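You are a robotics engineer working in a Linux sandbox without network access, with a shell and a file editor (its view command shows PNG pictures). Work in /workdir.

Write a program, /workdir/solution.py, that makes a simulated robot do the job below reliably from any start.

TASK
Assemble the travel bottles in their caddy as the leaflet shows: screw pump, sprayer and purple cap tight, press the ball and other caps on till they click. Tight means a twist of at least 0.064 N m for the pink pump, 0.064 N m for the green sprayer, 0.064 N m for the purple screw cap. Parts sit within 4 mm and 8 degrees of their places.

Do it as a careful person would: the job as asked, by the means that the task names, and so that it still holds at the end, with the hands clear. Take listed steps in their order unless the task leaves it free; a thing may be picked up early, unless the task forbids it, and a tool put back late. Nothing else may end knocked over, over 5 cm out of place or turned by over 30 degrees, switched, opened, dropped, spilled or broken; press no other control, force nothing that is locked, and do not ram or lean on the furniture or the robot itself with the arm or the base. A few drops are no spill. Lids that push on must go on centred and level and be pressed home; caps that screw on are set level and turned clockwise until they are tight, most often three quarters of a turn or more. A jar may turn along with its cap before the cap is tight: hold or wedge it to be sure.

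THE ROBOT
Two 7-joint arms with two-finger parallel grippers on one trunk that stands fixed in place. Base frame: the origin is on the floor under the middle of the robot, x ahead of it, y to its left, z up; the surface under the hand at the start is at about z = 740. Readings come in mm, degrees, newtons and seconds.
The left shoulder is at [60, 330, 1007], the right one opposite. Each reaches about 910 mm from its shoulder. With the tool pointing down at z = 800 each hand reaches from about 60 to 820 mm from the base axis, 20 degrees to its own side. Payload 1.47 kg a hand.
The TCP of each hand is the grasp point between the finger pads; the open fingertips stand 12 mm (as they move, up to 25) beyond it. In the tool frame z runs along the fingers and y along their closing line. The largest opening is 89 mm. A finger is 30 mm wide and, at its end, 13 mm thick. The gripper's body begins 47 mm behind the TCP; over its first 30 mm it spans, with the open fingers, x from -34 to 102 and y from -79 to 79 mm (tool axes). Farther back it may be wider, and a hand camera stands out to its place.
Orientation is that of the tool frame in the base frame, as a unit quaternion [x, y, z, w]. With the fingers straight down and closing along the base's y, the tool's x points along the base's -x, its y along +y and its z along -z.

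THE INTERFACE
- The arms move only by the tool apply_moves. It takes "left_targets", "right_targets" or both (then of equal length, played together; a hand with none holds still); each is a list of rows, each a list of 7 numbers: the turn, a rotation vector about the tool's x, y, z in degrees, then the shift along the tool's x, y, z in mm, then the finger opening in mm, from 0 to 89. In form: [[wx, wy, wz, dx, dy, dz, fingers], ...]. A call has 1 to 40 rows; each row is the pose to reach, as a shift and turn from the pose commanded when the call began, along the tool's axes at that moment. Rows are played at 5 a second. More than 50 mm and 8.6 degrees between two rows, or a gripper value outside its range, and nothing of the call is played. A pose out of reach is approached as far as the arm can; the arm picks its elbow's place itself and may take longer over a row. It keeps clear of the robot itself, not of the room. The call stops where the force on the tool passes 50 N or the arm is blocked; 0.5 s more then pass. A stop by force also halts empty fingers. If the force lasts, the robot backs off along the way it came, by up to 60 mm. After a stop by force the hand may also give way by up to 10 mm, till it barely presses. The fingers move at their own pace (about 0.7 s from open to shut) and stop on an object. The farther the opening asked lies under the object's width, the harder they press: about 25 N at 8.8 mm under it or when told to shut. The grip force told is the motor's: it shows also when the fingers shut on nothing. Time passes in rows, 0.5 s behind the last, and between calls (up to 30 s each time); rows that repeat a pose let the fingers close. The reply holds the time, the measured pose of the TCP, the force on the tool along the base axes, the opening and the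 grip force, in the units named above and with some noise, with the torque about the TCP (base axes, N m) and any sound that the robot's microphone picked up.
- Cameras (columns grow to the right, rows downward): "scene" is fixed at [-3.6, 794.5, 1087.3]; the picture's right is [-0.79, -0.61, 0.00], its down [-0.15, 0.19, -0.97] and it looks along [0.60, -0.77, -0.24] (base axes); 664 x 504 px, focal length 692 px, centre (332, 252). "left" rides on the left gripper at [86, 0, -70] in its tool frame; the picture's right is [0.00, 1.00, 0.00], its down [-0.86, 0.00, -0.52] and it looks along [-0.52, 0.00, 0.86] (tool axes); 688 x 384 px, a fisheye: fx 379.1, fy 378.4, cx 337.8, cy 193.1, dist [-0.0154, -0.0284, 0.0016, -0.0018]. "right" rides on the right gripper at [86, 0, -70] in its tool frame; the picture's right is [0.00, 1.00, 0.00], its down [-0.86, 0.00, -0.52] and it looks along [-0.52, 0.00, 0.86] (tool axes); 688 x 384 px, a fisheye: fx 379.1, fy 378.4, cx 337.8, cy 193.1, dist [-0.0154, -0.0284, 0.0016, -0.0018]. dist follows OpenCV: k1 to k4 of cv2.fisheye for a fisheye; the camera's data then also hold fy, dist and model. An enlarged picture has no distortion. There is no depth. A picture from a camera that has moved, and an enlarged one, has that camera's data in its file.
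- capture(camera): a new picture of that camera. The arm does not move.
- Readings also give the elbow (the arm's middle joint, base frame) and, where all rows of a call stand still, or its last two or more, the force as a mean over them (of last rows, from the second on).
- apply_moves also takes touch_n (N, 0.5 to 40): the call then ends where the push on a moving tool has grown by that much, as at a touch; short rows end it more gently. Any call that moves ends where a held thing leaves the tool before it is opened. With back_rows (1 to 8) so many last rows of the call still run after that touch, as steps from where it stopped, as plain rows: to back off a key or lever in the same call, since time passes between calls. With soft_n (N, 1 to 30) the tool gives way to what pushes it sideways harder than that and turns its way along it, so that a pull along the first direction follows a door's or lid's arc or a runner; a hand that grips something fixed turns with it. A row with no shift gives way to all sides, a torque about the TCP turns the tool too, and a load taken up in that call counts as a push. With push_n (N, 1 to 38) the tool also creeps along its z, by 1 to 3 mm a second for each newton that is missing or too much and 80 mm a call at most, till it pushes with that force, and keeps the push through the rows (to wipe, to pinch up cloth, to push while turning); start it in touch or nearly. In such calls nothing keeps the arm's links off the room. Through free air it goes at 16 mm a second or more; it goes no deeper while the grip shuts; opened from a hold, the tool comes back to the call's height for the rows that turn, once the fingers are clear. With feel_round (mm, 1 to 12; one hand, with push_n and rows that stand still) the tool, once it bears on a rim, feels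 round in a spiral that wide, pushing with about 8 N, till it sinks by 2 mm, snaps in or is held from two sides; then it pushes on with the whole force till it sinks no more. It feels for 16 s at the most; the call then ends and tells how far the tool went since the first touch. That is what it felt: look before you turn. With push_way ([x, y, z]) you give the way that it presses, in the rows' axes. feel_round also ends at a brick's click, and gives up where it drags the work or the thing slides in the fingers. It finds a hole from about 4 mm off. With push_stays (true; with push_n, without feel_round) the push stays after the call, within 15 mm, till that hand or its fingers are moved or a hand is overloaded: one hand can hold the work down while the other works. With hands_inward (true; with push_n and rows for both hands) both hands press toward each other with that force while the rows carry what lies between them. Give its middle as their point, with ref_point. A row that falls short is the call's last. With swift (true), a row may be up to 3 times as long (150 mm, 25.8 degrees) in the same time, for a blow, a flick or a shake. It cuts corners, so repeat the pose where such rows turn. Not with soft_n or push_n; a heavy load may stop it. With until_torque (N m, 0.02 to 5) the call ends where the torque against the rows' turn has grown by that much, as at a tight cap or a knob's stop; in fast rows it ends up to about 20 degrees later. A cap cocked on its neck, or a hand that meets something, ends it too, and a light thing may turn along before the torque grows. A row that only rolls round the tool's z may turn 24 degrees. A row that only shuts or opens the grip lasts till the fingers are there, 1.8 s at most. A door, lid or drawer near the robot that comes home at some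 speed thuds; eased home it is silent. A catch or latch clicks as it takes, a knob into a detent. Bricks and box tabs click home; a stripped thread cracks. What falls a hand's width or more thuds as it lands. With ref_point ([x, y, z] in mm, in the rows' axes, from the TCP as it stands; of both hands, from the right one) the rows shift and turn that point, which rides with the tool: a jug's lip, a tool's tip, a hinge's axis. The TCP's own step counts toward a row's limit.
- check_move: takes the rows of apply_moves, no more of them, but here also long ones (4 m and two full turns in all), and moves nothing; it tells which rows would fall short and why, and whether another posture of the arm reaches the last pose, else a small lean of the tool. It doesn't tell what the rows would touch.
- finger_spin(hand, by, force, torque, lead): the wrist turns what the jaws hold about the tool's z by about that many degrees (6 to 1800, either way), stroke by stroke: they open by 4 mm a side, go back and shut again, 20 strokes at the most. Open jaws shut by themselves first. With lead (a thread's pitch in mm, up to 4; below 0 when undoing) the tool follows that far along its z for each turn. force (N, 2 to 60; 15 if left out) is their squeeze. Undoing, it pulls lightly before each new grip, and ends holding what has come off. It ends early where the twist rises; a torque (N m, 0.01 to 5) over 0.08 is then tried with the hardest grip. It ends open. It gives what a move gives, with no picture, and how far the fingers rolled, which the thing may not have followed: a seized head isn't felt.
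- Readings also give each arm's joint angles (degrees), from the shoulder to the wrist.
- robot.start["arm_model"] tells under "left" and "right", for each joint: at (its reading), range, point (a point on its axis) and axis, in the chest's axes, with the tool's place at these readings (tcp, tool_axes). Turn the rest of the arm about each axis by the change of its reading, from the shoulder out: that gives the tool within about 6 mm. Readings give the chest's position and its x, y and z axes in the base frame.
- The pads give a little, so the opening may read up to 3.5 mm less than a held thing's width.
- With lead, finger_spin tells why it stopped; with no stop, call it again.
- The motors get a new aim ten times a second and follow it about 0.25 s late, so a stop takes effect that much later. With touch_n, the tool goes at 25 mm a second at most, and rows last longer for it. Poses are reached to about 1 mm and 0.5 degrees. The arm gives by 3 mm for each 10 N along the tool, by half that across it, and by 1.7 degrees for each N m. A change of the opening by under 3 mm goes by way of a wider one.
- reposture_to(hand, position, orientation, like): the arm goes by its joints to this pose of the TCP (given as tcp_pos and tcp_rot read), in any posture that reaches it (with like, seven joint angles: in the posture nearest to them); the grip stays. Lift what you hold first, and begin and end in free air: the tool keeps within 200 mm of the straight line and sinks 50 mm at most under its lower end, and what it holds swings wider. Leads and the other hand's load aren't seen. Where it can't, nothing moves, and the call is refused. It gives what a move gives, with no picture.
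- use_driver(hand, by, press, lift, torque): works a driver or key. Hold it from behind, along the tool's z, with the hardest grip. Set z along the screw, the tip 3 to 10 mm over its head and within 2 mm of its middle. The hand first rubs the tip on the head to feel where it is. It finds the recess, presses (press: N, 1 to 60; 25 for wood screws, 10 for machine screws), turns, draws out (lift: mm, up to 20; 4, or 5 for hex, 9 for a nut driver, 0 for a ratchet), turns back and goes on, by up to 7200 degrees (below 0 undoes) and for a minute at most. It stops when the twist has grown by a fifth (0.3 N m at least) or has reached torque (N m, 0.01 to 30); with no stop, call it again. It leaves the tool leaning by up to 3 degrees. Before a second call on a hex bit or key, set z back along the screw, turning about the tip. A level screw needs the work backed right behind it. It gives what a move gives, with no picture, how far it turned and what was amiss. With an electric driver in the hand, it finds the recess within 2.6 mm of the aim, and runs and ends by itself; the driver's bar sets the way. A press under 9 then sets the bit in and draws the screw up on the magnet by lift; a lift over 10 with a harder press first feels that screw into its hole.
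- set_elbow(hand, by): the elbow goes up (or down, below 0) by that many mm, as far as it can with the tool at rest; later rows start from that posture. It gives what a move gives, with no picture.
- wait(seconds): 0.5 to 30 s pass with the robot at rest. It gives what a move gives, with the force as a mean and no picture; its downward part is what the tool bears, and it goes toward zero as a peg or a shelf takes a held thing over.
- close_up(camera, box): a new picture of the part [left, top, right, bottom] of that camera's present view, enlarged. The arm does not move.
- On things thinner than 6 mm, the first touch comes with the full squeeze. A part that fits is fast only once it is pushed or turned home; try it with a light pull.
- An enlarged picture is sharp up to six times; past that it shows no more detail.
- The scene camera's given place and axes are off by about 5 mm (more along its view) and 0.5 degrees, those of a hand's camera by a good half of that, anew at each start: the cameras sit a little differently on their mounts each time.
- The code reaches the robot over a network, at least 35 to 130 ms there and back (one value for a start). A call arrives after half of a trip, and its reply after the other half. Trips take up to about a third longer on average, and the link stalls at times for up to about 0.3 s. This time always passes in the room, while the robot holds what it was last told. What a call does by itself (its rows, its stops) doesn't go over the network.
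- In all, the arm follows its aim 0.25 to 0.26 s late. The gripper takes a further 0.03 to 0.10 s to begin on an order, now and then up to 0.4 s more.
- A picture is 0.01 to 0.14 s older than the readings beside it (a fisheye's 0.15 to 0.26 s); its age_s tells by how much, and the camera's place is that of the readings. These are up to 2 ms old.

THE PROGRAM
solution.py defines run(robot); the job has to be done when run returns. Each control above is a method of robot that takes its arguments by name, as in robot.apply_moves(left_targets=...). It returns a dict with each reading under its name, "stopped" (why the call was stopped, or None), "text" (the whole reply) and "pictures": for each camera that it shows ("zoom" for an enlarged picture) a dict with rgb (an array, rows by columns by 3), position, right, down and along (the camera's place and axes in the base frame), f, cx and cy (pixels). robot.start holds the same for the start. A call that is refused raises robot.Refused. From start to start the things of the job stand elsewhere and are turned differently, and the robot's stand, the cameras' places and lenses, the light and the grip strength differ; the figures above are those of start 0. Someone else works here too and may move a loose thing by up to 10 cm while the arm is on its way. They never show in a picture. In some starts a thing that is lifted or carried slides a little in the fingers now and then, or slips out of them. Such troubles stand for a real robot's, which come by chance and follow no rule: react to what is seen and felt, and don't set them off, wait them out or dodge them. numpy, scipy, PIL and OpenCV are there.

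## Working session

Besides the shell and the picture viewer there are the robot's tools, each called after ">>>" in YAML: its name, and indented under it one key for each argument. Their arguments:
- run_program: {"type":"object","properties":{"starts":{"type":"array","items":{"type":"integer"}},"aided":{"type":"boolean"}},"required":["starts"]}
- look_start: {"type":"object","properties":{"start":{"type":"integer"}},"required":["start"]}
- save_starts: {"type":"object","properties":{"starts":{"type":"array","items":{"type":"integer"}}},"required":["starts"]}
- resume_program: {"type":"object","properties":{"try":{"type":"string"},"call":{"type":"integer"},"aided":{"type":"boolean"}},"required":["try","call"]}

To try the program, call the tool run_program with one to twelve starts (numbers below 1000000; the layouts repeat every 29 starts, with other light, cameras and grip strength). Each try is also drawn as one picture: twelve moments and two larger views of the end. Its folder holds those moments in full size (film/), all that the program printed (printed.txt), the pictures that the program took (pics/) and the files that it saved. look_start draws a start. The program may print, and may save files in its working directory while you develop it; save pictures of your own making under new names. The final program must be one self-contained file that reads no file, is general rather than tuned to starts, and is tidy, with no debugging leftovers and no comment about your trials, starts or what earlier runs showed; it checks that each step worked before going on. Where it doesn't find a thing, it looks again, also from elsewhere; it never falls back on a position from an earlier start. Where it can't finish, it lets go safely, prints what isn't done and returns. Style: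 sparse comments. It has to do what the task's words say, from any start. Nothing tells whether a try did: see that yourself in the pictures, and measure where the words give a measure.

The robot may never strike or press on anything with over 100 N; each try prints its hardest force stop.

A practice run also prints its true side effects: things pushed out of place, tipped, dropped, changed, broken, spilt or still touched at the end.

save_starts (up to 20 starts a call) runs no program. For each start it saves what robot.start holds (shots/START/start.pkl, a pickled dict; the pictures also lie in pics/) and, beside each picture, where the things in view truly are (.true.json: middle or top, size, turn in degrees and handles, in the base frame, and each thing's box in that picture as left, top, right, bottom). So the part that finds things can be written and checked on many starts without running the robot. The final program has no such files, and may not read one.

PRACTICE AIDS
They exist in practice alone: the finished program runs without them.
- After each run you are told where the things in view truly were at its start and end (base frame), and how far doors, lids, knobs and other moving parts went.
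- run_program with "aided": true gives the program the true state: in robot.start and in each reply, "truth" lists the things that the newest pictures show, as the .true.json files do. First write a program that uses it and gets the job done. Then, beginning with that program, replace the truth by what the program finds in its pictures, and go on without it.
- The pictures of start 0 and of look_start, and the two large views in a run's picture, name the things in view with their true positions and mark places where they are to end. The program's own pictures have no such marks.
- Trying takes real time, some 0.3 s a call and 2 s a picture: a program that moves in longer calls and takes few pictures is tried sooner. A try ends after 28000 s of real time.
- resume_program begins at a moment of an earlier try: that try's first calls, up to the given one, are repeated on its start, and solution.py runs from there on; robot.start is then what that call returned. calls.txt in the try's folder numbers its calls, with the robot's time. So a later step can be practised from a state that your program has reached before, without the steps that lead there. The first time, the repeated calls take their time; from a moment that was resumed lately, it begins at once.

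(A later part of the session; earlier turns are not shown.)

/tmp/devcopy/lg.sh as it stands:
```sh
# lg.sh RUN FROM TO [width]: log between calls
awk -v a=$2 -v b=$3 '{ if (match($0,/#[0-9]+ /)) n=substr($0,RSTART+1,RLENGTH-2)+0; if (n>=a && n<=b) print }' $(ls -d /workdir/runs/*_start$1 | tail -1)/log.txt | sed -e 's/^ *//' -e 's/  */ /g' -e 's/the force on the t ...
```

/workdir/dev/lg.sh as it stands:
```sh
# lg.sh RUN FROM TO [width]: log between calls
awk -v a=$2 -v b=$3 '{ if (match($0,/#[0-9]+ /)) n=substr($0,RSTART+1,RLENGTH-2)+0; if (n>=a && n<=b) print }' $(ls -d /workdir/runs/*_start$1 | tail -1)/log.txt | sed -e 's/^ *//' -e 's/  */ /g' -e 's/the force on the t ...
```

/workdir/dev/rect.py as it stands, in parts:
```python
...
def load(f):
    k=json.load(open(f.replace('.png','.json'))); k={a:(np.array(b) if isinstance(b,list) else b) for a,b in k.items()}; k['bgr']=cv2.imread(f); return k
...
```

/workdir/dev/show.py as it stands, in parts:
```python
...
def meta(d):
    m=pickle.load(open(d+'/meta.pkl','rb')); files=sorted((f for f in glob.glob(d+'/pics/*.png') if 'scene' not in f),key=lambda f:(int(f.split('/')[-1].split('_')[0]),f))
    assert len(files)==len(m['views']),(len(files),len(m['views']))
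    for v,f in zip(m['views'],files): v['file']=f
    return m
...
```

>>> run_program:
  starts: [235,236,237,238,239,240,241,242,243,245,246,247]
  aided: true

```text
start 235: the program ran to its end; ended at 1095 s after 862 calls; force stops 0; side effects: none; picture: runs/031_start235/film.png
truly, at the start (base frame, mm): white bottle caddy middle [356.0, -64.0, 762.0], turned -101.0 degrees; pink travel bottle middle [667.0, 166.0, 757.0], turned 88.0 degrees; green travel bottle middle [518.0, 315.0, 778.0], turned -157.0 degrees; purple travel bottle middle [662.0, -16.0, 778.0], turned 171.0 degrees; pink pump middle [627.0, -15.0, 765.0], turned 71.0 degrees; pink bottle cap middle [325.0, 97.0, 754.0], turned 67.0 degrees; green sprayer middle [645.0, 101.0, 758.0], turned -11.0 degrees; green bottle cap middle [488.0, -269.0, 761.0], turned 166.0 degrees; white roller ball middle [570.0, -75.0, 769.0], turned -90.0 degrees; purple screw cap middle [331.0, -228.0, 755.0], turned -168.0 degrees; wooden pump rack middle [570.0, -150.0, 780.0], turned -90.0 degrees; lilac t-shirt middle [597.0, 498.0, 788.0]; white washing basket middle [575.0, 490.0, 785.0], turned -180.0 degrees; blue felt board middle [485.0, 10.0, 744.0], turned -90.0 degrees; folded lilac t-shirt middle [519.0, -484.0, 769.0], turned -89.0 degrees; folded lilac t-shirt middle [536.0, -479.0, 749.0], turned -91.0 degrees
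truly, at the end (base frame, mm): white bottle caddy middle [369.0, -59.0, 762.0], turned -100.0 degrees; pink travel bottle middle [380.0, 0.0, 790.0], turned 56.0 degrees; green travel bottle middle [370.0, -59.0, 790.0], turned 89.0 degrees; purple travel bottle middle [359.0, -118.0, 790.0], turned -159.0 degrees; pink pump middle [380.0, 0.0, 810.0], turned 10.0 degrees; pink bottle cap middle [380.0, 0.0, 847.0], turned 3.0 degrees; green sprayer middle [370.0, -59.0, 809.0], turned 88.0 degrees; green bottle cap middle [370.0, -59.0, 846.0], turned -146.0 degrees; white roller ball middle [359.0, -118.0, 832.0], turned -99.0 degrees; purple screw cap middle [359.0, -118.0, 832.0], turned -166.0 degrees; lilac t-shirt middle [597.0, 498.0, 788.0]; white washing basket middle [575.0, 490.0, 785.0], turned -180.0 degrees; folded lilac t-shirt middle [519.0, -484.0, 769.0], turned -89.0 degrees; folded lilac t-shirt middle [536.0, -479.0, 749.0], turned -91.0 degrees
TROUBLE 408 the green sprayer met something on its way down
Setback: the green sprayer met something on its way down.
All parts are in place and fast.
finished 9 calls 862 sim 1094.5 cpu 103

start 236: the program ran to its end; ended at 1009 s after 812 calls; force stops 0; side effects: none; picture: runs/031_start236/film.png
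truly, at the start (base frame, mm): white bottle caddy middle [508.0, 2.0, 762.0], turned -85.0 degrees; pink travel bottle middle [562.0, 248.0, 786.0], turned 48.0 degrees; green travel bottle middle [647.0, 289.0, 786.0], turned -43.0 degrees; purple travel bottle middle [695.0, 196.0, 778.0], turned 27.0 degrees; pink pump middle [388.0, 119.0, 761.0], turned -175.0 degrees; pink bottle cap middle [637.0, 135.0, 762.0], turned 126.0 degrees; green sprayer middle [425.0, 38.0, 761.0], turned -129.0 degrees; green bottle cap middle [381.0, -94.0, 761.0], turned -118.0 degrees; white roller ball middle [597.0, -17.0, 769.0], turned -92.0 degrees; purple screw cap middle [418.0, -32.0, 763.0], turned 164.0 degrees; wooden pump rack middle [595.0, -92.0, 780.0], turned -92.0 degrees; blue felt board middle [515.0, 71.0, 744.0], turned -92.0 degrees; folded lilac t-shirt middle [569.0, -434.0, 769.0], turned -89.0 degrees; folded lilac t-shirt middle [586.0, -429.0, 749.0], turned -91.0 degrees
truly, at the end (base frame, mm): white bottle caddy middle [513.0, 0.0, 762.0], turned -86.0 degrees; pink travel bottle middle [510.0, 60.0, 790.0], turned 24.0 degrees; green travel bottle middle [513.0, -1.0, 790.0], turned -83.0 degrees; purple travel bottle middle [517.0, -60.0, 790.0], turned 27.0 degrees; pink pump middle [510.0, 60.0, 810.0], turned -54.0 degrees; pink bottle cap middle [510.0, 60.0, 847.0], turned 116.0 degrees; green sprayer middle [513.0, -1.0, 809.0], turned -168.0 degrees; green bottle cap middle [513.0, -1.0, 846.0], turned -101.0 degrees; white roller ball middle [517.0, -60.0, 832.0], turned -121.0 degrees; purple screw cap middle [517.0, -60.0, 832.0], turned 166.0 degrees; folded lilac t-shirt middle [569.0, -434.0, 769.0], turned -89.0 degrees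; white washing basket middle [625.0, 540.0, 785.0], turned 180.0 degrees; lilac t-shirt middle [648.0, 548.0, 788.0]; folded lilac t-shirt middle [586.0, -429.0, 749.0], turned -91.0 degrees
TROUBLE 103 the left arm was stopped on its way (stopped in row 18 (left hand): the held thing left the tool; the commanded pose is now the measured one)
Setback: the left arm was stopped on its way (stopped in row 18 (left hand): the held thing left the tool; the commanded pose is now the measured one).
TROUBLE 257 the pink pump met something on its way down
Setback: the pink pump met something on its way down.
All parts are in place and fast.
finished 9 calls 812 sim 1008.6 cpu 110

start 237: the program ran to its end; ended at 1225 s after 958 calls; force stops 0; side effects: none; picture: runs/031_start237/film.png
truly, at the start (base frame, mm): white bottle caddy middle [466.0, -82.0, 762.0], turned -92.0 degrees; pink travel bottle middle [599.0, 13.0, 786.0], turned -96.0 degrees; green travel bottle middle [412.0, 165.0, 786.0], turned 141.0 degrees; purple travel bottle middle [376.0, -158.0, 786.0], turned 163.0 degrees; pink pump middle [537.0, -257.0, 761.0], turned -176.0 degrees; pink bottle cap middle [310.0, -52.0, 754.0], turned 91.0 degrees; green sprayer middle [402.0, -69.0, 761.0], turned 131.0 degrees; green bottle cap middle [617.0, -61.0, 761.0], turned 11.0 degrees; white roller ball middle [578.0, -172.0, 769.0], turned -92.0 degrees; purple screw cap middle [405.0, -381.0, 752.0], turned 177.0 degrees; wooden pump rack middle [576.0, -247.0, 780.0], turned -92.0 degrees; blue felt board middle [496.0, -84.0, 744.0], turned -92.0 degrees; travel bottle leaflet middle [804.0, -125.0, 873.0], turned -82.0 degrees; lilac t-shirt middle [597.0, 398.0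, 788.0]; white washing basket middle [575.0, 390.0, 785.0], turned -180.0 degrees; folded lilac t-shirt middle [519.0, -584.0, 769.0], turned -89.0 degrees
truly, at the end (base frame, mm): white bottle caddy middle [480.0, -80.0, 762.0], turned -91.0 degrees; pink travel bottle middle [482.0, -21.0, 790.0], turned -110.0 degrees; green travel bottle middle [481.0, -81.0, 790.0], turned 113.0 degrees; purple travel bottle middle [478.0, -140.0, 790.0], turned 168.0 degrees; pink pump middle [482.0, -21.0, 810.0], turned -111.0 degrees; pink bottle cap middle [482.0, -21.0, 847.0], turned 93.0 degrees; green sprayer middle [481.0, -81.0, 809.0], turned -21.0 degrees; green bottle cap middle [481.0, -81.0, 846.0], turned 32.0 degrees; white roller ball middle [478.0, -140.0, 832.0], turned -108.0 degrees; purple screw cap middle [478.0, -140.0, 832.0], turned 59.0 degrees; lilac t-shirt middle [597.0, 398.0, 788.0]; white washing basket middle [575.0, 390.0, 785.0], turned -180.0 degrees; folded lilac t-shirt middle [519.0, -584.0, 769.0], turned -89.0 degrees; folded lilac t-shirt middle [536.0, -579.0, 749.0], turned -91.0 degrees
TROUBLE 198 the pink pump cannot be put in place as it is held
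Setback: the pink pump cannot be put in place as it is held.
TROUBLE 649 the roller ball did not go in
Setback: the roller ball did not go in.
All parts are in place and fast.
finished 9 calls 958 sim 1224.9 cpu 121

start 238: the program ran to its end; ended at 1033 s after 835 calls; force stops 0; side effects: none; picture: runs/031_start238/film.png
truly, at the start (base frame, mm): white bottle caddy middle [482.0, 1.0, 762.0], turned -115.0 degrees; pink travel bottle middle [780.0, 13.0, 757.0], turned -91.0 degrees; green travel bottle middle [566.0, 222.0, 786.0], turned 167.0 degrees; purple travel bottle middle [632.0, 338.0, 780.0], turned 157.0 degrees; pink pump middle [646.0, -236.0, 769.0], turned 6.0 degrees; pink bottle cap middle [506.0, -244.0, 762.0], turned 96.0 degrees; green sprayer middle [493.0, -122.0, 766.0], turned -172.0 degrees; green bottle cap middle [699.0, 64.0, 761.0], turned 59.0 degrees; white roller ball middle [681.0, -58.0, 769.0], turned -90.0 degrees; purple screw cap middle [604.0, -46.0, 763.0], turned -86.0 degrees; blue felt board middle [597.0, 27.0, 744.0], turned -90.0 degrees; wooden pump rack middle [681.0, -134.0, 780.0], turned -90.0 degrees; folded lilac t-shirt middle [619.0, -484.0, 769.0], turned -89.0 degrees; folded lilac t-shirt middle [636.0, -479.0, 749.0], turned -91.0 degrees
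truly, at the end (base frame, mm): white bottle caddy middle [507.0, 21.0, 762.0], turned -117.0 degrees; pink travel bottle middle [534.0, 74.0, 790.0], turned -72.0 degrees; green travel bottle middle [507.0, 21.0, 790.0], turned 142.0 degrees; purple travel bottle middle [479.0, -33.0, 790.0], turned 132.0 degrees; pink pump middle [534.0, 74.0, 810.0], turned 41.0 degrees; pink bottle cap middle [534.0, 74.0, 847.0], turned 140.0 degrees; green sprayer middle [507.0, 21.0, 809.0], turned -171.0 degrees; green bottle cap middle [507.0, 21.0, 846.0], turned 29.0 degrees; white roller ball middle [479.0, -33.0, 832.0], turned -118.0 degrees; purple screw cap middle [479.0, -33.0, 832.0], turned -72.0 degrees; folded lilac t-shirt middle [619.0, -484.0, 769.0], turned -89.0 degrees
All parts are in place and fast.
finished 9 calls 835 sim 1032.6 cpu 109

start 239: the program ran to its end; ended at 867 s after 726 calls; force stops 0; side effects: none; picture: runs/031_start239/film.png
truly, at the start (base frame, mm): white bottle caddy middle [492.0, -46.0, 762.0], turned -112.0 degrees; pink travel bottle middle [401.0, 208.0, 786.0], turned 91.0 degrees; green travel bottle middle [672.0, 154.0, 786.0], turned -65.0 degrees; purple travel bottle middle [561.0, 220.0, 786.0], turned 92.0 degrees; pink pump middle [708.0, 77.0, 757.0], turned -178.0 degrees; pink bottle cap middle [361.0, -88.0, 753.0], turned -98.0 degrees; green sprayer middle [756.0, -229.0, 758.0], turned 7.0 degrees; green bottle cap middle [479.0, -224.0, 761.0], turned -38.0 degrees; white roller ball middle [620.0, -125.0, 769.0], turned -90.0 degrees; purple screw cap middle [709.0, -259.0, 755.0], turned 84.0 degrees; wooden pump rack middle [620.0, -200.0, 780.0], turned -90.0 degrees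; blue felt board middle [535.0, -40.0, 744.0], turned -90.0 degrees; folded lilac t-shirt middle [569.0, -534.0, 769.0], turned -89.0 degrees; lilac t-shirt middle [647.0, 448.0, 788.0]; white washing basket middle [625.0, 440.0, 785.0], turned -180.0 degrees; folded lilac t-shirt middle [586.0, -529.0, 749.0], turned -91.0 degrees
truly, at the end (base frame, mm): white bottle caddy middle [500.0, -45.0, 762.0], turned -112.0 degrees; pink travel bottle middle [523.0, 11.0, 790.0], turned 70.0 degrees; green travel bottle middle [501.0, -45.0, 790.0], turned -129.0 degrees; purple travel bottle middle [478.0, -101.0, 790.0], turned 22.0 degrees; pink pump middle [523.0, 11.0, 810.0], turned 82.0 degrees; pink bottle cap middle [523.0, 11.0, 847.0], turned 5.0 degrees; green sprayer middle [501.0, -45.0, 809.0], turned -110.0 degrees; green bottle cap middle [501.0, -45.0, 846.0], turned -23.0 degrees; white roller ball middle [478.0, -101.0, 832.0], turned -116.0 degrees; purple screw cap middle [478.0, -101.0, 832.0], turned 117.0 degrees; lilac t-shirt middle [647.0, 448.0, 788.0]; folded lilac t-shirt middle [569.0, -534.0, 769.0], turned -89.0 degrees; white washing basket middle [625.0, 440.0, 785.0], turned -180.0 degrees; folded lilac t-shirt middle [586.0, -529.0, 749.0], turned -91.0 degrees
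All parts are in place and fast.
finished 9 calls 726 sim 866.9 cpu 80

start 240: the program ran to its end; ended at 929 s after 763 calls; force stops 0; side effects: none; picture: runs/031_start240/film.png
truly, at the start (base frame, mm): white bottle caddy middle [548.0, 29.0, 762.0], turned -154.0 degrees; pink travel bottle middle [529.0, 197.0, 786.0], turned -110.0 degrees; green travel bottle middle [464.0, 223.0, 786.0], turned -138.0 degrees; purple travel bottle middle [666.0, 219.0, 786.0], turned 16.0 degrees; pink pump middle [504.0, -143.0, 761.0], turned 52.0 degrees; pink bottle cap middle [379.0, -46.0, 754.0], turned 3.0 degrees; green sprayer middle [435.0, -199.0, 766.0], turned 87.0 degrees; green bottle cap middle [660.0, 137.0, 761.0], turned 163.0 degrees; white roller ball middle [645.0, -86.0, 769.0], turned -93.0 degrees; purple screw cap middle [370.0, -312.0, 755.0], turned -31.0 degrees; lilac t-shirt middle [647.0, 448.0, 788.0]; white washing basket middle [625.0, 440.0, 785.0], turned -180.0 degrees; wooden pump rack middle [641.0, -162.0, 780.0], turned -93.0 degrees; blue felt board middle [564.0, 2.0, 744.0], turned -93.0 degrees; folded lilac t-shirt middle [569.0, -534.0, 769.0], turned -89.0 degrees; folded lilac t-shirt middle [586.0, -529.0, 749.0], turned -91.0 degrees
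truly, at the end (base frame, mm): white bottle caddy middle [560.0, 23.0, 762.0], turned -153.0 degrees; pink travel bottle middle [614.0, 50.0, 790.0], turned -123.0 degrees; green travel bottle middle [561.0, 24.0, 790.0], turned -142.0 degrees; purple travel bottle middle [506.0, -3.0, 790.0], turned 4.0 degrees; pink pump middle [614.0, 50.0, 810.0], turned 34.0 degrees; pink bottle cap middle [614.0, 50.0, 847.0], turned 56.0 degrees; green sprayer middle [561.0, 24.0, 809.0], turned -164.0 degrees; green bottle cap middle [561.0, 24.0, 846.0], turned 147.0 degrees; white roller ball middle [506.0, -3.0, 832.0], turned -109.0 degrees; purple screw cap middle [506.0, -3.0, 832.0], turned 0.0 degrees; folded lilac t-shirt middle [569.0, -534.0, 769.0], turned -89.0 degrees; lilac t-shirt middle [647.0, 448.0, 788.0]; white washing basket middle [625.0, 440.0, 785.0], turned -180.0 degrees; folded lilac t-shirt middle [586.0, -529.0, 749.0], turned -91.0 degrees
All parts are in place and fast.
finished 9 calls 763 sim 928.9 cpu 76

start 241: the program ran to its end; ended at 943 s after 759 calls; force stops 0; side effects: none; picture: runs/031_start241/film.png
truly, at the start (base frame, mm): white bottle caddy middle [392.0, -62.0, 762.0], turned -17.0 degrees; pink travel bottle middle [530.0, 250.0, 786.0], turned 75.0 degrees; green travel bottle middle [538.0, 164.0, 786.0], turned -105.0 degrees; purple travel bottle middle [317.0, 58.0, 778.0], turned -119.0 degrees; pink pump middle [682.0, 91.0, 771.0], turned 168.0 degrees; pink bottle cap middle [607.0, 34.0, 762.0], turned -83.0 degrees; green sprayer middle [442.0, -197.0, 761.0], turned -110.0 degrees; green bottle cap middle [525.0, 100.0, 761.0], turned -59.0 degrees; white roller ball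 middle [570.0, -75.0, 769.0], turned -90.0 degrees; purple screw cap middle [496.0, -157.0, 763.0], turned -124.0 degrees; blue felt board middle [485.0, 10.0, 744.0], turned -90.0 degrees; wooden pump rack middle [570.0, -150.0, 780.0], turned -90.0 degrees; travel bottle leaflet middle [786.0, 84.0, 873.0], turned -85.0 degrees; folded lilac t-shirt middle [519.0, -484.0, 769.0], turned -89.0 degrees; lilac t-shirt middle [597.0, 498.0, 788.0]; white washing basket middle [575.0, 490.0, 785.0], turned -180.0 degrees
truly, at the end (base frame, mm): white bottle caddy middle [423.0, -56.0, 762.0], turned -17.0 degrees; pink travel bottle middle [365.0, -39.0, 790.0], turned 27.0 degrees; green travel bottle middle [424.0, -56.0, 790.0], turned -144.0 degrees; purple travel bottle middle [480.0, -73.0, 790.0], turned -125.0 degrees; pink pump middle [365.0, -39.0, 810.0], turned -13.0 degrees; pink bottle cap middle [365.0, -39.0, 847.0], turned -121.0 degrees; green sprayer middle [424.0, -56.0, 809.0], turned -34.0 degrees; green bottle cap middle [424.0, -56.0, 846.0], turned -50.0 degrees; white roller ball middle [480.0, -73.0, 832.0], turned -87.0 degrees; purple screw cap middle [480.0, -73.0, 832.0], turned -107.0 degrees; lilac t-shirt middle [597.0, 498.0, 788.0]; folded lilac t-shirt middle [519.0, -484.0, 769.0], turned -89.0 degrees; white washing basket middle [575.0, 490.0, 785.0], turned -180.0 degrees; folded lilac t-shirt middle [536.0, -479.0, 749.0], turned -91.0 degrees
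All parts are in place and fast.
finished 9 calls 759 sim 943.1 cpu 88

start 242: the program ran to its end; ended at 1208 s after 968 calls; force stops 0; side effects: pump rack tipped; picture: runs/031_start242/film.png
truly, at the start (base frame, mm): white bottle caddy middle [433.0, 300.0, 762.0], turned -64.0 degrees; pink travel bottle middle [247.0, 213.0, 786.0], turned -128.0 degrees; green travel bottle middle [247.0, 6.0, 786.0], turned -143.0 degrees; purple travel bottle middle [555.0, 19.0, 778.0], turned -76.0 degrees; pink pump middle [530.0, 226.0, 757.0], turned -43.0 degrees; pink bottle cap middle [382.0, -155.0, 762.0], turned -70.0 degrees; green sprayer middle [530.0, -104.0, 761.0], turned 82.0 degrees; green bottle cap middle [218.0, -130.0, 753.0], turned -94.0 degrees; white roller ball middle [470.0, -25.0, 769.0], turned -90.0 degrees; purple screw cap middle [260.0, -205.0, 763.0], turned -171.0 degrees; wooden pump rack middle [470.0, -100.0, 780.0], turned -90.0 degrees; lilac t-shirt middle [497.0, 548.0, 788.0]; white washing basket middle [475.0, 540.0, 785.0], turned -180.0 degrees; blue felt board middle [385.0, 60.0, 744.0], turned -90.0 degrees; travel bottle leaflet middle [697.0, 89.0, 873.0], turned -87.0 degrees
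truly, at the end (base frame, mm): white bottle caddy middle [446.0, 270.0, 762.0], turned -65.0 degrees; pink travel bottle middle [421.0, 325.0, 790.0], turned -142.0 degrees; green travel bottle middle [446.0, 270.0, 790.0], turned -113.0 degrees; purple travel bottle middle [470.0, 217.0, 790.0], turned -56.0 degrees; pink pump middle [421.0, 325.0, 810.0], turned 68.0 degrees; pink bottle cap middle [421.0, 325.0, 847.0], turned 15.0 degrees; green sprayer middle [446.0, 270.0, 809.0], turned 124.0 degrees; green bottle cap middle [446.0, 270.0, 846.0], turned -116.0 degrees; white roller ball middle [470.0, 217.0, 832.0], turned -91.0 degrees; purple screw cap middle [470.0, 217.0, 832.0], turned -142.0 degrees; lilac t-shirt middle [497.0, 548.0, 788.0]; white washing basket middle [475.0, 540.0, 785.0], turned -180.0 degrees; folded lilac t-shirt middle [419.0, -434.0, 769.0], turned -89.0 degrees; folded lilac t-shirt middle [436.0, -429.0, 749.0], turned -91.0 degrees
TROUBLE 62 the right arm finds no clear way
TROUBLE 73 the right arm finds no clear way
TROUBLE 84 the right arm finds no clear way
TROUBLE 521 the roller ball is not where it was
Setback: the roller ball is not where it was.
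TROUBLE 582 the roller ball has slipped
Setback: the roller ball has slipped.
TROUBLE 640 the fingers missed the roller ball
Setback: the fingers missed the roller ball.
All parts are in place and fast.
finished 9 calls 968 sim 1208.3 cpu 116

start 243: the program ran to its end; ended at 1247 s after 961 calls; force stops 0; side effects: none; picture: runs/031_start243/film.png
truly, at the start (base frame, mm): white bottle caddy middle [557.0, 166.0, 762.0], turned -172.0 degrees; pink travel bottle middle [393.0, 285.0, 786.0], turned 166.0 degrees; green travel bottle middle [714.0, 136.0, 778.0], turned -84.0 degrees; purple travel bottle middle [411.0, 148.0, 786.0], turned -132.0 degrees; pink pump middle [535.0, -37.0, 760.0], turned 136.0 degrees; pink bottle cap middle [412.0, 216.0, 762.0], turned -34.0 degrees; green sprayer middle [395.0, -42.0, 761.0], turned -79.0 degrees; green bottle cap middle [491.0, -97.0, 761.0], turned 118.0 degrees; white roller ball middle [596.0, 65.0, 769.0], turned -91.0 degrees; purple screw cap middle [387.0, 93.0, 763.0], turned -131.0 degrees; wooden pump rack middle [595.0, -11.0, 780.0], turned -91.0 degrees; folded lilac t-shirt middle [569.0, -384.0, 769.0], turned -89.0 degrees; blue felt board middle [513.0, 151.0, 744.0], turned -91.0 degrees; folded lilac t-shirt middle [586.0, -379.0, 749.0], turned -91.0 degrees
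truly, at the end (base frame, mm): white bottle caddy middle [569.0, 156.0, 762.0], turned -172.0 degrees; pink travel bottle middle [628.0, 163.0, 790.0], turned 152.0 degrees; green travel bottle middle [569.0, 155.0, 790.0], turned -75.0 degrees; purple travel bottle middle [508.0, 148.0, 790.0], turned -135.0 degrees; pink pump middle [628.0, 163.0, 810.0], turned -98.0 degrees; pink bottle cap middle [628.0, 163.0, 847.0], turned -45.0 degrees; green sprayer middle [569.0, 155.0, 809.0], turned -43.0 degrees; green bottle cap middle [569.0, 155.0, 846.0], turned 130.0 degrees; white roller ball middle [508.0, 148.0, 832.0], turned -66.0 degrees; purple screw cap middle [508.0, 148.0, 832.0], turned -127.0 degrees; white washing basket middle [625.0, 590.0, 785.0], turned -180.0 degrees; lilac t-shirt middle [647.0, 598.0, 788.0]; folded lilac t-shirt middle [569.0, -384.0, 769.0], turned -89.0 degrees
TROUBLE 225 the green sprayer met something on its way down
Setback: the green sprayer met something on its way down.
TROUBLE 334 the green sprayer met something on its way down
Setback: the green sprayer met something on its way down.
TROUBLE 561 the pink pump met something on its way down
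Setback: the pink pump met something on its way down.
All parts are in place and fast.
finished 9 calls 961 sim 1247.2 cpu 157

start 245: the program ran to its end; ended at 990 s after 794 calls; force stops 0; side effects: none; picture: runs/031_start245/film.png
truly, at the start (base frame, mm): white bottle caddy middle [368.0, 38.0, 762.0], turned -89.0 degrees; pink travel bottle middle [274.0, -121.0, 786.0], turned 165.0 degrees; green travel bottle middle [445.0, 284.0, 786.0], turned 72.0 degrees; purple travel bottle middle [298.0, 133.0, 786.0], turned -142.0 degrees; pink pump middle [438.0, 27.0, 762.0], turned 3.0 degrees; pink bottle cap middle [333.0, -154.0, 762.0], turned 141.0 degrees; green sprayer middle [348.0, -230.0, 766.0], turned 15.0 degrees; green bottle cap middle [486.0, 23.0, 761.0], turned 138.0 degrees; white roller ball middle [467.0, -73.0, 769.0], turned -95.0 degrees; purple screw cap middle [280.0, 44.0, 763.0], turned 175.0 degrees; wooden pump rack middle [460.0, -148.0, 780.0], turned -95.0 degrees; lilac t-shirt middle [497.0, 498.0, 788.0]; white washing basket middle [475.0, 490.0, 785.0], turned -180.0 degrees; folded lilac t-shirt middle [419.0, -484.0, 769.0], turned -89.0 degrees; blue felt board middle [390.0, 20.0, 744.0], turned -95.0 degrees; folded lilac t-shirt middle [436.0, -479.0, 749.0], turned -91.0 degrees
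truly, at the end (base frame, mm): white bottle caddy middle [374.0, 34.0, 762.0], turned -91.0 degrees; pink travel bottle middle [375.0, 94.0, 790.0], turned -172.0 degrees; green travel bottle middle [374.0, 34.0, 790.0], turned 32.0 degrees; purple travel bottle middle [372.0, -26.0, 790.0], turned -166.0 degrees; pink pump middle [375.0, 94.0, 810.0], turned 33.0 degrees; pink bottle cap middle [375.0, 94.0, 847.0], turned 149.0 degrees; green sprayer middle [374.0, 34.0, 809.0], turned 150.0 degrees; green bottle cap middle [374.0, 34.0, 846.0], turned 164.0 degrees; white roller ball middle [372.0, -26.0, 832.0], turned -101.0 degrees; purple screw cap middle [372.0, -26.0, 832.0], turned 174.0 degrees; lilac t-shirt middle [497.0, 498.0, 788.0]; white washing basket middle [475.0, 490.0, 785.0], turned -180.0 degrees; folded lilac t-shirt middle [419.0, -484.0, 769.0], turned -89.0 degrees; folded lilac t-shirt middle [436.0, -479.0, 749.0], turned -91.0 degrees
TROUBLE 190 something is in the way to the pink pump
Setback: something is in the way to the pink pump.
All parts are in place and fast.
finished 9 calls 794 sim 989.5 cpu 104

start 246: the program ran to its end; ended at 981 s after 780 calls; force stops 0; side effects: none; picture: runs/031_start246/film.png
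truly, at the start (base frame, mm): white bottle caddy middle [510.0, 132.0, 762.0], turned 177.0 degrees; pink travel bottle middle [471.0, 323.0, 786.0], turned 164.0 degrees; green travel bottle middle [566.0, 296.0, 786.0], turned -53.0 degrees; purple travel bottle middle [312.0, 448.0, 757.0], turned 3.0 degrees; pink pump middle [344.0, 140.0, 765.0], turned -106.0 degrees; pink bottle cap middle [264.0, -83.0, 754.0], turned -160.0 degrees; green sprayer middle [327.0, 10.0, 766.0], turned 177.0 degrees; green bottle cap middle [357.0, 198.0, 761.0], turned -49.0 degrees; white roller ball middle [520.0, 25.0, 769.0], turned -90.0 degrees; purple screw cap middle [353.0, -94.0, 763.0], turned 112.0 degrees; blue felt board middle [435.0, 110.0, 744.0], turned -90.0 degrees; wooden pump rack middle [520.0, -50.0, 780.0], turned -90.0 degrees; lilac t-shirt middle [547.0, 598.0, 788.0]; white washing basket middle [525.0, 590.0, 785.0], turned -180.0 degrees; travel bottle leaflet middle [774.0, 181.0, 873.0], turned -101.0 degrees
truly, at the end (base frame, mm): white bottle caddy middle [519.0, 128.0, 762.0], turned 175.0 degrees; pink travel bottle middle [579.0, 122.0, 790.0], turned 140.0 degrees; green travel bottle middle [520.0, 128.0, 790.0], turned -80.0 degrees; purple travel bottle middle [459.0, 133.0, 790.0], turned 130.0 degrees; pink pump middle [579.0, 122.0, 810.0], turned 3.0 degrees; pink bottle cap middle [579.0, 122.0, 847.0], turned -162.0 degrees; green sprayer middle [520.0, 128.0, 809.0], turned 141.0 degrees; green bottle cap middle [520.0, 128.0, 846.0], turned -121.0 degrees; purple screw cap middle [459.0, 133.0, 832.0], turned 119.0 degrees; lilac t-shirt middle [547.0, 598.0, 788.0]; white washing basket middle [525.0, 590.0, 785.0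], turned -180.0 degrees; folded lilac t-shirt middle [469.0, -384.0, 769.0], turned -89.0 degrees; folded lilac t-shirt middle [486.0, -379.0, 749.0], turned -91.0 degrees
TROUBLE 655 the green cap is not where it was
Setback: the green cap is not where it was.
All parts are in place and fast.
finished 9 calls 780 sim 981.4 cpu 106

start 247: the program ran to its end; ended at 1265 s after 997 calls; force stops 0; side effects: none; picture: runs/031_start247/film.png
truly, at the start (base frame, mm): white bottle caddy middle [569.0, 142.0, 762.0], turned 75.0 degrees; pink travel bottle middle [356.0, -64.0, 786.0], turned 162.0 degrees; green travel bottle middle [349.0, 97.0, 786.0], turned -97.0 degrees; purple travel bottle middle [482.0, 160.0, 786.0], turned 112.0 degrees; pink pump middle [309.0, -280.0, 765.0], turned -121.0 degrees; pink bottle cap middle [620.0, -295.0, 752.0], turned -90.0 degrees; green sprayer middle [517.0, -413.0, 758.0], turned 119.0 degrees; green bottle cap middle [479.0, -281.0, 761.0], turned 172.0 degrees; white roller ball middle [541.0, -165.0, 769.0], turned -93.0 degrees; purple screw cap middle [502.0, -19.0, 763.0], turned 48.0 degrees; wooden pump rack middle [538.0, -241.0, 780.0], turned -93.0 degrees; blue felt board middle [460.0, -77.0, 744.0], turned -93.0 degrees; lilac t-shirt middle [547.0, 398.0, 788.0]; white washing basket middle [525.0, 390.0, 785.0], turned -180.0 degrees; travel bottle leaflet middle [775.0, -122.0, 873.0], turned -86.0 degrees
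truly, at the end (base frame, mm): white bottle caddy middle [580.0, 123.0, 762.0], turned 75.0 degrees; pink travel bottle middle [565.0, 65.0, 790.0], turned 153.0 degrees; green travel bottle middle [580.0, 122.0, 790.0], turned -132.0 degrees; purple travel bottle middle [594.0, 181.0, 790.0], turned 160.0 degrees; pink pump middle [565.0, 65.0, 810.0], turned 10.0 degrees; pink bottle cap middle [565.0, 65.0, 847.0], turned -65.0 degrees; green sprayer middle [580.0, 122.0, 809.0], turned -91.0 degrees; green bottle cap middle [580.0, 122.0, 846.0], turned 176.0 degrees; white roller ball middle [594.0, 181.0, 832.0], turned -53.0 degrees; purple screw cap middle [594.0, 181.0, 832.0], turned 49.0 degrees; lilac t-shirt middle [547.0, 398.0, 788.0]; white washing basket middle [525.0, 390.0, 785.0], turned -180.0 degrees; folded lilac t-shirt middle [469.0, -584.0, 769.0], turned -89.0 degrees; folded lilac t-shirt middle [486.0, -579.0, 749.0], turned -91.0 degrees
TROUBLE 279 the pink pump met something on its way down
Setback: the pink pump met something on its way down.
TROUBLE 507 something is in the way to the green sprayer
Setback: something is in the way to the green sprayer.
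All parts are in place and fast.
finished 9 calls 997 sim 1264.7 cpu 140
```

```bash
cd /workdir/dev; bash lg.sh 242 40 112 220 | cut -c1-220; grep -n "fit rack" ../runs/031_start242/log.txt | cut -c1-170
```

```text
#40 l 6 {'touch_n': 12.0} t60 [431.7 272.5 790. ] F [0.1 0.9 0.3] Tz -0.01 w 42.3 g 27.7 j [-28 3 36 148 -4 30 -52] 
#41 l 1 t60 [431.7 272.7 790. ] F [-0.6 -0.3 0.3] Tz 0.02 w 51.4 g 0.0 j [-28 3 36 148 -4 29 -52] 
#42 l 3 t62 [433.3 274.4 861.3] F [ 0.8 0.5 -0.1] Tz -0.02 w 51.4 g 0.1 j [-30 -10 39 145 9 44 -63] 
> check_caddy (v44)
fit caddy [44] like 0.49 moved [ 0.1 -1.2 0. ] p[431.8 271.3 747.2] tilt 0.0 az -64 ERR[-1.2 0.3 -0.8] truetilt 0
= drag True cpu 0.5
= steady_caddy True cpu 0.6
> steady_caddy
= steady_caddy False cpu 0.0
> fetch (pink bottle,green bottle,purple bottle)
> plan pink bottle
= plan (0.80,152,(right,right)) cpu 0.3
> study pink bottle right
> examine right pink bottle 
> route left [ 313.4 570.2 1060. ] yaw43/lean0
#46 l 12 t67 [ 313.2 571.1 1060.8] F [-0.6 0.2 0.3] Tz 0.04 w 51.4 g 0.0 j [-64 -26 16 126 8 80 -7] 
> route right [279. 202.4 916.1] yaw71/lean15
#48 r 19 t72 [280.5 203.3 915.7] F [ 0. 0.5 -0.5] Tz 0.01 w 89.2 g 0.2 j [35 28 33 94 0 63 -5] 
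> route right [236.2 181.5 916.1] yaw116/lean15
#51 check ['right hand would fall short: row 6 (row 6: the arm would meet the other arm; short by 0.0 mm and 4.0 degrees; no clear posture reaches the last pose from here; it does with the tool turned by [-7.0, 13.0, 3.0
#52 check ['right hand would fall short: row 8, 9, 10 (row 8: the arm would meet the other arm; short by 0.0 mm and 7.0 degrees; no clear posture reaches the last pose from here; it does with the tool turned by [-7.0, 13
#53 check ['right hand would fall short: row 12 (row 12: the arm would meet the other arm; short by 7.0 mm and 0.0 degrees; no clear posture reaches the last pose from here; it does with the tool turned by [-7.0, 13.0, 3
#54 check ['right hand would fall short: row 13, 14 (row 13: the arm would meet the other arm; short by 15.0 mm and 0.0 degrees; no clear posture reaches the last pose from here; it does with the tool turned by [-7.0, 13
#55 check ['right hand would fall short: row 18 (row 18: the arm would meet the other arm; short by 15.0 mm and 0.0 degrees; no clear posture reaches the last pose from here; it does with the tool turned by [-7.0, 13.0, 
#56 r 2 t75 [281.1 204.4 989.3] F [-0.8 0.6 0. ] Tz 0.0 w 89.2 g 0.1 j [35 26 34 85 1 74 -4] 
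#57 REPOSTURE right t78 [ 429.8 -129.7 1039. ] [-78 28 120 116 -24 79 21] [127.4, -432.8, 1278.5] []
#58 check ['right hand would fall short: row 11 (row 11: the arm would meet the other arm; short by 5.0 mm and 1.0 degrees; no clear posture reaches the last pose from here; it does with the tool turned by [-7.0, 13.0, 3
#59 check ['right hand would fall short: row 10, 11, 12 (row 10: the arm would meet the other arm; short by 9.0 mm and 1.0 degrees; no clear posture reaches the last pose from here; it does with the tool turned by [-7.0,
#60 check ['right hand would fall short: row 13 (row 13: the arm would meet the other arm; short by 15.0 mm and 0.0 degrees; no clear posture reaches the last pose from here; it does with the tool turned by [-7.0, 13.0, 
#61 check ['right hand would fall short: row 13, 14 (row 13: the arm would meet the other arm; short by 19.0 mm and 0.0 degrees; no clear posture reaches the last pose from here; it does with the tool turned by [-7.0, 13
#62 check ['right hand would fall short: row 20 (row 20: the arm would meet the other arm; short by 26.0 mm and 0.0 degrees; no clear posture reaches the last pose from here; it does with the tool turned by [-7.0, 13.0, 
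!! TROUBLE the right arm finds no clear way
> route right [247.2 213.3 920.6] yaw138/lean0
#63 check ['right hand would fall short: row 11 (row 11: the arm would meet the other arm; short by 35.0 mm and 6.0 degrees; no clear posture reaches the last pose from here; it does with the tool turned by [-2.0, 30.0, 
#64 check ['right hand would fall short: row 11, 12, 13 (row 11: the arm would meet the other arm; short by 37.0 mm and 7.0 degrees; no clear posture reaches the last pose from here; it does with the tool turned by [-2.0
#65 check ['right hand would fall short: row 13, 14 (row 13: the arm would meet the other arm; short by 38.0 mm and 0.0 degrees; no clear posture reaches the last pose from here; it does with the tool turned by [-2.0, 30
#66 check ['right hand would fall short: row 11, 12, 13, 14, 15 (row 11: the arm would meet the other arm; short by 0.0 mm and 16.0 degrees; no clear posture reaches the last pose from here; it does with the tool turned 
#67 check ['right hand would fall short: row 19, 20, 21 (row 19: the arm would meet the other arm; short by 41.0 mm and 0.0 degrees; no clear posture reaches the last pose from here; it does with the tool turned by [-2.0
#68 REPOSTURE right t81 [ 429.3 -129.6 1040.2] [-78 28 120 116 -24 80 21] [128.0, -431.1, 1279.8] []
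#69 check ['right hand would fall short: row 11 (row 11: the arm would meet the other arm; short by 35.0 mm and 6.0 degrees; no clear posture reaches the last pose from here; it does with the tool turned by [-2.0, 30.0, 
#70 check ['right hand would fall short: row 11, 12, 13 (row 11: the arm would meet the other arm; short by 37.0 mm and 7.0 degrees; no clear posture reaches the last pose from here; it does with the tool turned by [-2.0
#71 check ['right hand would fall short: row 13, 14 (row 13: the arm would meet the other arm; short by 38.0 mm and 0.0 degrees; no clear posture reaches the last pose from here; it does with the tool turned by [-2.0, 30
#72 check ['right hand would fall short: row 11, 12, 13, 14, 15 (row 11: the arm would meet the other arm; short by 0.0 mm and 16.0 degrees; no clear posture reaches the last pose from here; it does with the tool turned 
#73 check ['right hand would fall short: row 19, 20, 21 (row 19: the arm would meet the other arm; short by 40.0 mm and 0.0 degrees; no clear posture reaches the last pose from here; it does with the tool turned by [-2.0
!! TROUBLE the right arm finds no clear way
> route right [232.5 243.6 916.1] yaw116/lean15
#74 check ['right hand would fall short: row 12 (row 12: the arm would meet the other arm; short by 38.0 mm and 5.0 degrees; no clear posture reaches the last pose from here; it does with the tool turned by [5.0, 14.0, -
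#75 check ['right hand would fall short: row 11, 12, 13 (row 11: the arm would meet the other arm; short by 31.0 mm and 4.0 degrees; no clear posture reaches the last pose from here; it does with the tool turned by [5.0,
#76 check ['right hand would fall short: row 10, 11, 12, 13 (row 10: the arm would meet the other arm; short by 40.0 mm and 5.0 degrees; no clear posture reaches the last pose from here; it does with the tool turned by [
#77 check ['right hand would fall short: row 11, 12, 13, 14, 15 (row 11: the arm would meet the other arm; short by 33.0 mm and 4.0 degrees; no clear posture reaches the last pose from here; it does with the tool turned 
#78 check ['right hand would fall short: row 15, 16, 17, 18, 19, 20, 21 (row 15: the arm would meet the other arm; short by 0.0 mm and 9.0 degrees; no clear posture reaches the last pose from here; it does with the tool 
#79 REPOSTURE right t82 [ 429.4 -129.7 1040.1] [-78 28 120 116 -24 80 21] [128.0, -431.1, 1279.8] []
#80 check ['right hand would fall short: row 12 (row 12: the arm would meet the other arm; short by 38.0 mm and 5.0 degrees; no clear posture reaches the last pose from here; it does with the tool turned by [5.0, 14.0, -
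#81 check ['right hand would fall short: row 11, 12, 13 (row 11: the arm would meet the other arm; short by 31.0 mm and 4.0 degrees; no clear posture reaches the last pose from here; it does with the tool turned by [5.0,
#82 check ['right hand would fall short: row 10, 11, 12, 13 (row 10: the arm would meet the other arm; short by 40.0 mm and 5.0 degrees; no clear posture reaches the last pose from here; it does with the tool turned by [
#83 check ['right hand would fall short: row 11, 12, 13, 14, 15 (row 11: the arm would meet the other arm; short by 33.0 mm and 4.0 degrees; no clear posture reaches the last pose from here; it does with the tool turned 
#84 check ['right hand would fall short: row 15, 16, 17, 18, 19, 20, 21 (row 15: the arm would meet the other arm; short by 0.0 mm and 9.0 degrees; no clear posture reaches the last pose from here; it does with the tool 
!! TROUBLE the right arm finds no clear way
> route right [261.9 183.1 916.1] yaw-19/lean15
#86 r 9 t85 [263.1 182.7 917.2] F [ 0.8 -0.2 -0.4] Tz 0.0 w 89.2 g 0.0 j [-66 -20 126 112 36 53 60] 
= examine (v50,v88) cpu 0.5
> check_loose (v50,v88) pink bottle
fit pink bottle [50, 88] like 0.56 moved [-0.8 -1.8 1.2] p[246.1 211.6 748.6] tilt 0.6 az 10 ERR[-0.6 -1.4 0.6] truetilt 0
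fit pink bottle [50, 88] like 0.56 moved [0.1 0. 0.5] p[246.5 211.6 747.7] tilt 0.0 az 2 ERR[-0.5 -1.4 -0.3] truetilt 0
> plan pink bottle
= plan (0.80,152,(right,right)) cpu 0.2
> put_on pink bottle (0.80,152,(right,right))
> examine right pink bottle 
> route right [424.8 262.7 875.8] yaw-5/lean30
#92 r 6 t90 [424.7 262.7 877.9] F [ 0.4 -0.7 0.1] Tz 0.0 w 89.2 g 0.1 j [-102 -44 143 82 63 57 24] 
#95 ELBOW right [172.7, -136.7, 1201.7] [-118 -39 167 84 45 48 30] []
#96 r 3 t94 [425.3 263.2 987.1] F [ 0.6 -0.1 0.8] Tz 0.02 w 89.2 g 0.1 j [-107 -36 149 75 49 64 35] 
#97 REPOSTURE right t96 [ 429.8 -130. 1039.5] [-79 27 120 116 -24 79 20] [124.9, -430.2, 1280.4] []
> route right [389.9 295. 888.8] yaw40/lean15
#99 r 12 t100 [391.8 294.8 888. ] F [-0.3 -0.1 -0.2] Tz -0.02 w 89.2 g 0.0 j [-87 -51 132 74 44 57 1] 
= examine (v94,v101) cpu 0.2
> check_caddy (v94,v101) pink
fit caddy [94, 101] like 0.49 moved [-0.3 -1.8 0. ] p[431.5 269.6 747.2] tilt 0.0 az -64 ERR[-1.5 -1.4 -0.8] truetilt 0
> take pink bottle (0.80,152,(right,right))
#102 ELBOW right [135.7, -108.5, 1192.5] [-104 -42 161 76 17 49 13] []
#103 r 3 t104 [388.5 294.4 988.3] F [-0.1 -0.3 -0.1] Tz -0.01 w 43.1 g 0.0 j [-99 -40 149 66 23 64 12] 
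#104 REPOSTURE right t106 [ 430.2 -130.1 1039.5] [-79 27 120 116 -23 79 20] [125.3, -430.7, 1280.3] []
> route right [243.7 203.7 860.9] yaw71/lean20
#106 r 11 t109 [245.2 204.6 860.2] F [0.6 0.1 1.4] Tz 0.0 w 43.1 g 0.1 j [-59 -24 129 122 40 27 -28] 
> check_loose (v108) pink bottle
fit pink bottle [108] like 0.45 moved [ 0.8 0.2 -0. ] p[247.2 211.9 747.7] tilt 0.0 az 2 ERR[ 0.2 -1.1 -0.3] truetilt 0
#109 r 1 t111 [244.6 204.3 835.3] F [ 0. 1.2 -0.2] Tz 0.0 w 43.1 g 0.0 j [-62 -27 134 122 45 24 -32] 
> close_on right pink bottle [244.5 204. 805.9] yaw71/lean20
#110 r 1 {'touch_n': 4.0} t112 [243.9 202.2 804.9] F [0.5 0.8 0.3] Tz 0.02 w 43.1 g 0.0 j [-67 -30 140 122 50 21 -36] 
#111 r 2 t113 [243.9 204.4 806.4] F [-0.9 -0.1 -0.2] Tz 0.0 w 43.1 g 0.0 j [-67 -30 140 121 49 21 -36] 
#112 r 1 t115 [243.9 204.4 806.3] F [0.3 0.1 0. ] Tz 0.03 w 33.7 g 27.9 j [-67 -30 140 121 49 21 -36] 
16:  fit rack [11, 31, 16, 21, 26] like 0.55 moved [ 0.6 -0.4  0. ] p[ 470.1 -100.3  747.2] tilt 0.0 az -90 ERR[ 0.1 -0.3 -0.8] truetilt 0
730:   fit rack [517, 521] like 0.06 moved [ 0.7 -1.4  0. ] p[ 470.8 -101.7  747.2] tilt 0.0 az -90 ERR[ -2.2 -45.7   7.2] truetilt 98
748:  fit rack [531, 551, 541, 546, 536] like 0.10 moved [ 0.3  1.1 -0. ] p[ 446.4 -123.2  747.2] tilt 0.0 az -85 ERR[-26.6 -67.2   7.2] truetilt 98
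749:  fit rack [531, 551, 541, 546, 536] like 0.23 moved [-2.8 -3.  -0. ] p[467.3 -55.3 747.2] tilt 0.0 az -106 ERR[-5.7  0.7  7.2] truetilt 98
830:  fit rack [592, 612, 597, 602, 607] like 0.20 moved [-2.1  0.3  0. ] p[465.2 -55.  747.2] tilt 0.0 az -107 ERR[-7.8  1.   7.2] truetilt 98
831:  fit rack [592, 612, 597, 602, 607] like 0.20 moved [-2.1  0.3  0. ] p[465.2 -55.  747.2] tilt 0.0 az -107 ERR[-7.8  1.   7.2] truetilt 98
907:  fit rack [650, 670, 655, 665, 653] like 0.16 moved [-0.5 -1.6 -0. ] p[468.7 -56.6 747.2] tilt 0.0 az -113 ERR[-4.3 -0.6  7.2] truetilt 98
908:  fit rack [650, 670, 655, 665, 653] like 0.15 moved [ 1.3  1.5 -0. ] p[482.5 -61.5 747.2] tilt 0.0 az -115 ERR[ 9.5 -5.5  7.2] truetilt 98
```

View /workdir/runs/031_start242/film.png

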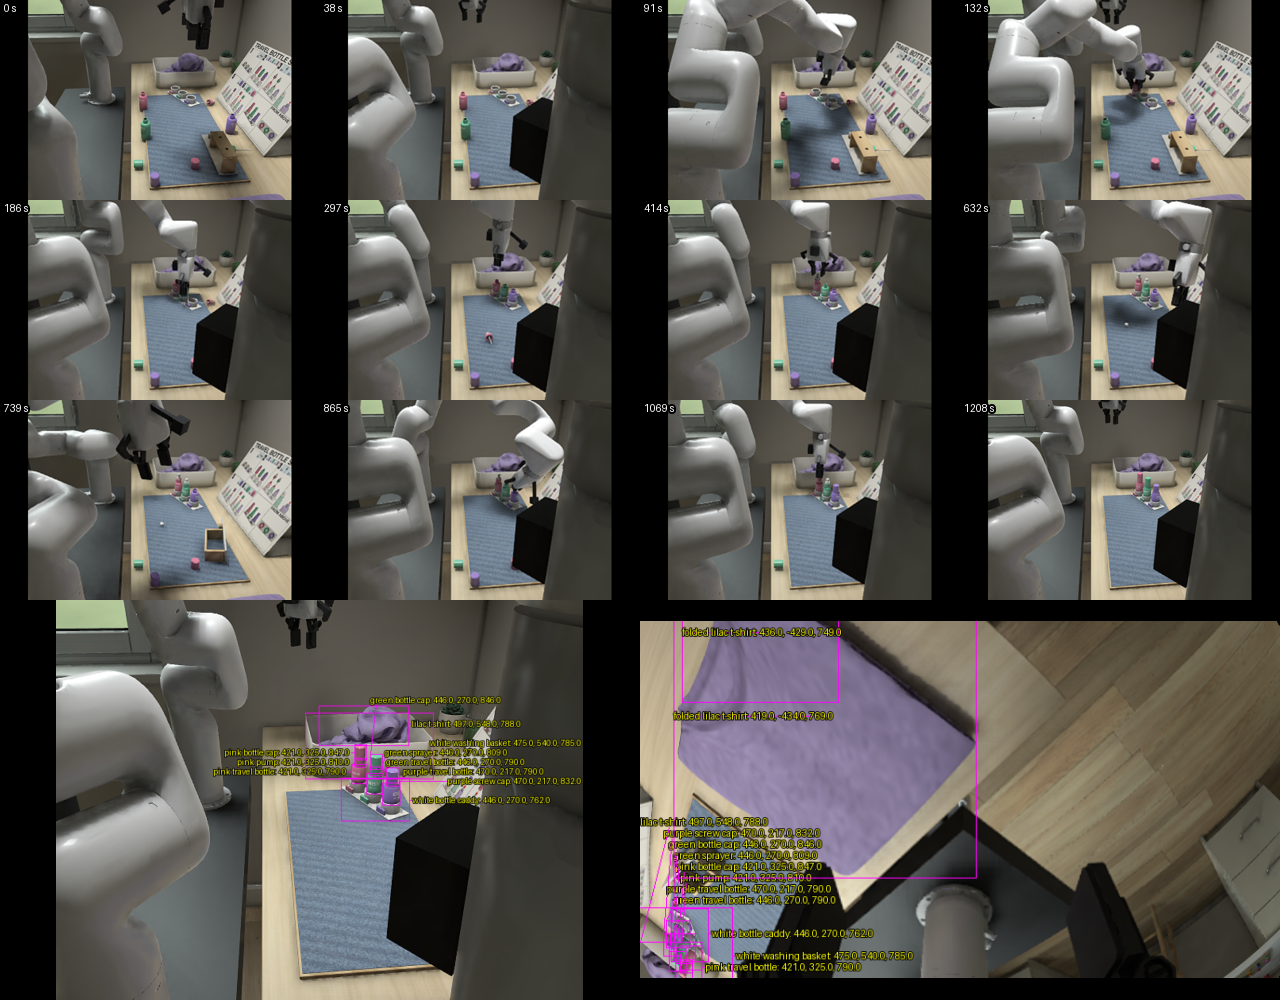

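```bash
cd /workdir/dev; python3 - <<'EOF'
import pickle
m=pickle.load(open('/workdir/runs/031_start242/meta.pkl','rb')); last=None
for v in m['views']:
    t=v['truth'].get('wooden pump rack'); s=t and (t['centre'],t['yaw'],t['tilt'])
    if s!=last: print(v['n'],s)
    last=s
EOF
grep -n "thud" ../runs/031_start242/log.txt | cut -c1-200 | head; grep -n "> take\|> relay\|> put_down" ../runs/031_start242/log.txt | head -12
```

```text
4 ([470.0, -100.0, 780.0], -90.0, 0)
392 ([472.0, -56.0, 772.0], -107.0, 98)
494 ([473.0, -56.0, 772.0], -107.0, 98)
543:     #386 l 4  t464 [ 524.6 -101.1  988.9] F [0.7 0.  1.5] Tz 0.05 w 24.4 g 27.6 j [32 36 16 64 -9 82 41] ['heard: thud']
127:  > take pink bottle (0.80,152,(right,right))
194:  > take green bottle (0.00,18,(left,left))
256:  > take purple bottle (0.00,19,(left,left))
312: > relay pink pump True
315:  > take pink pump (2.21,759,(left,left))
330:  > put_down left pink pump
371:  > take pink pump (7.59,429,(left,left))
513: > relay green sprayer True
518:  > take green sprayer (1.05,630,(left,left))
538:  > put_down left green sprayer
583:  > take green sprayer (5.04,240,(left,left))
797:  > take roller ball (-2.84,8,(left,left))
```

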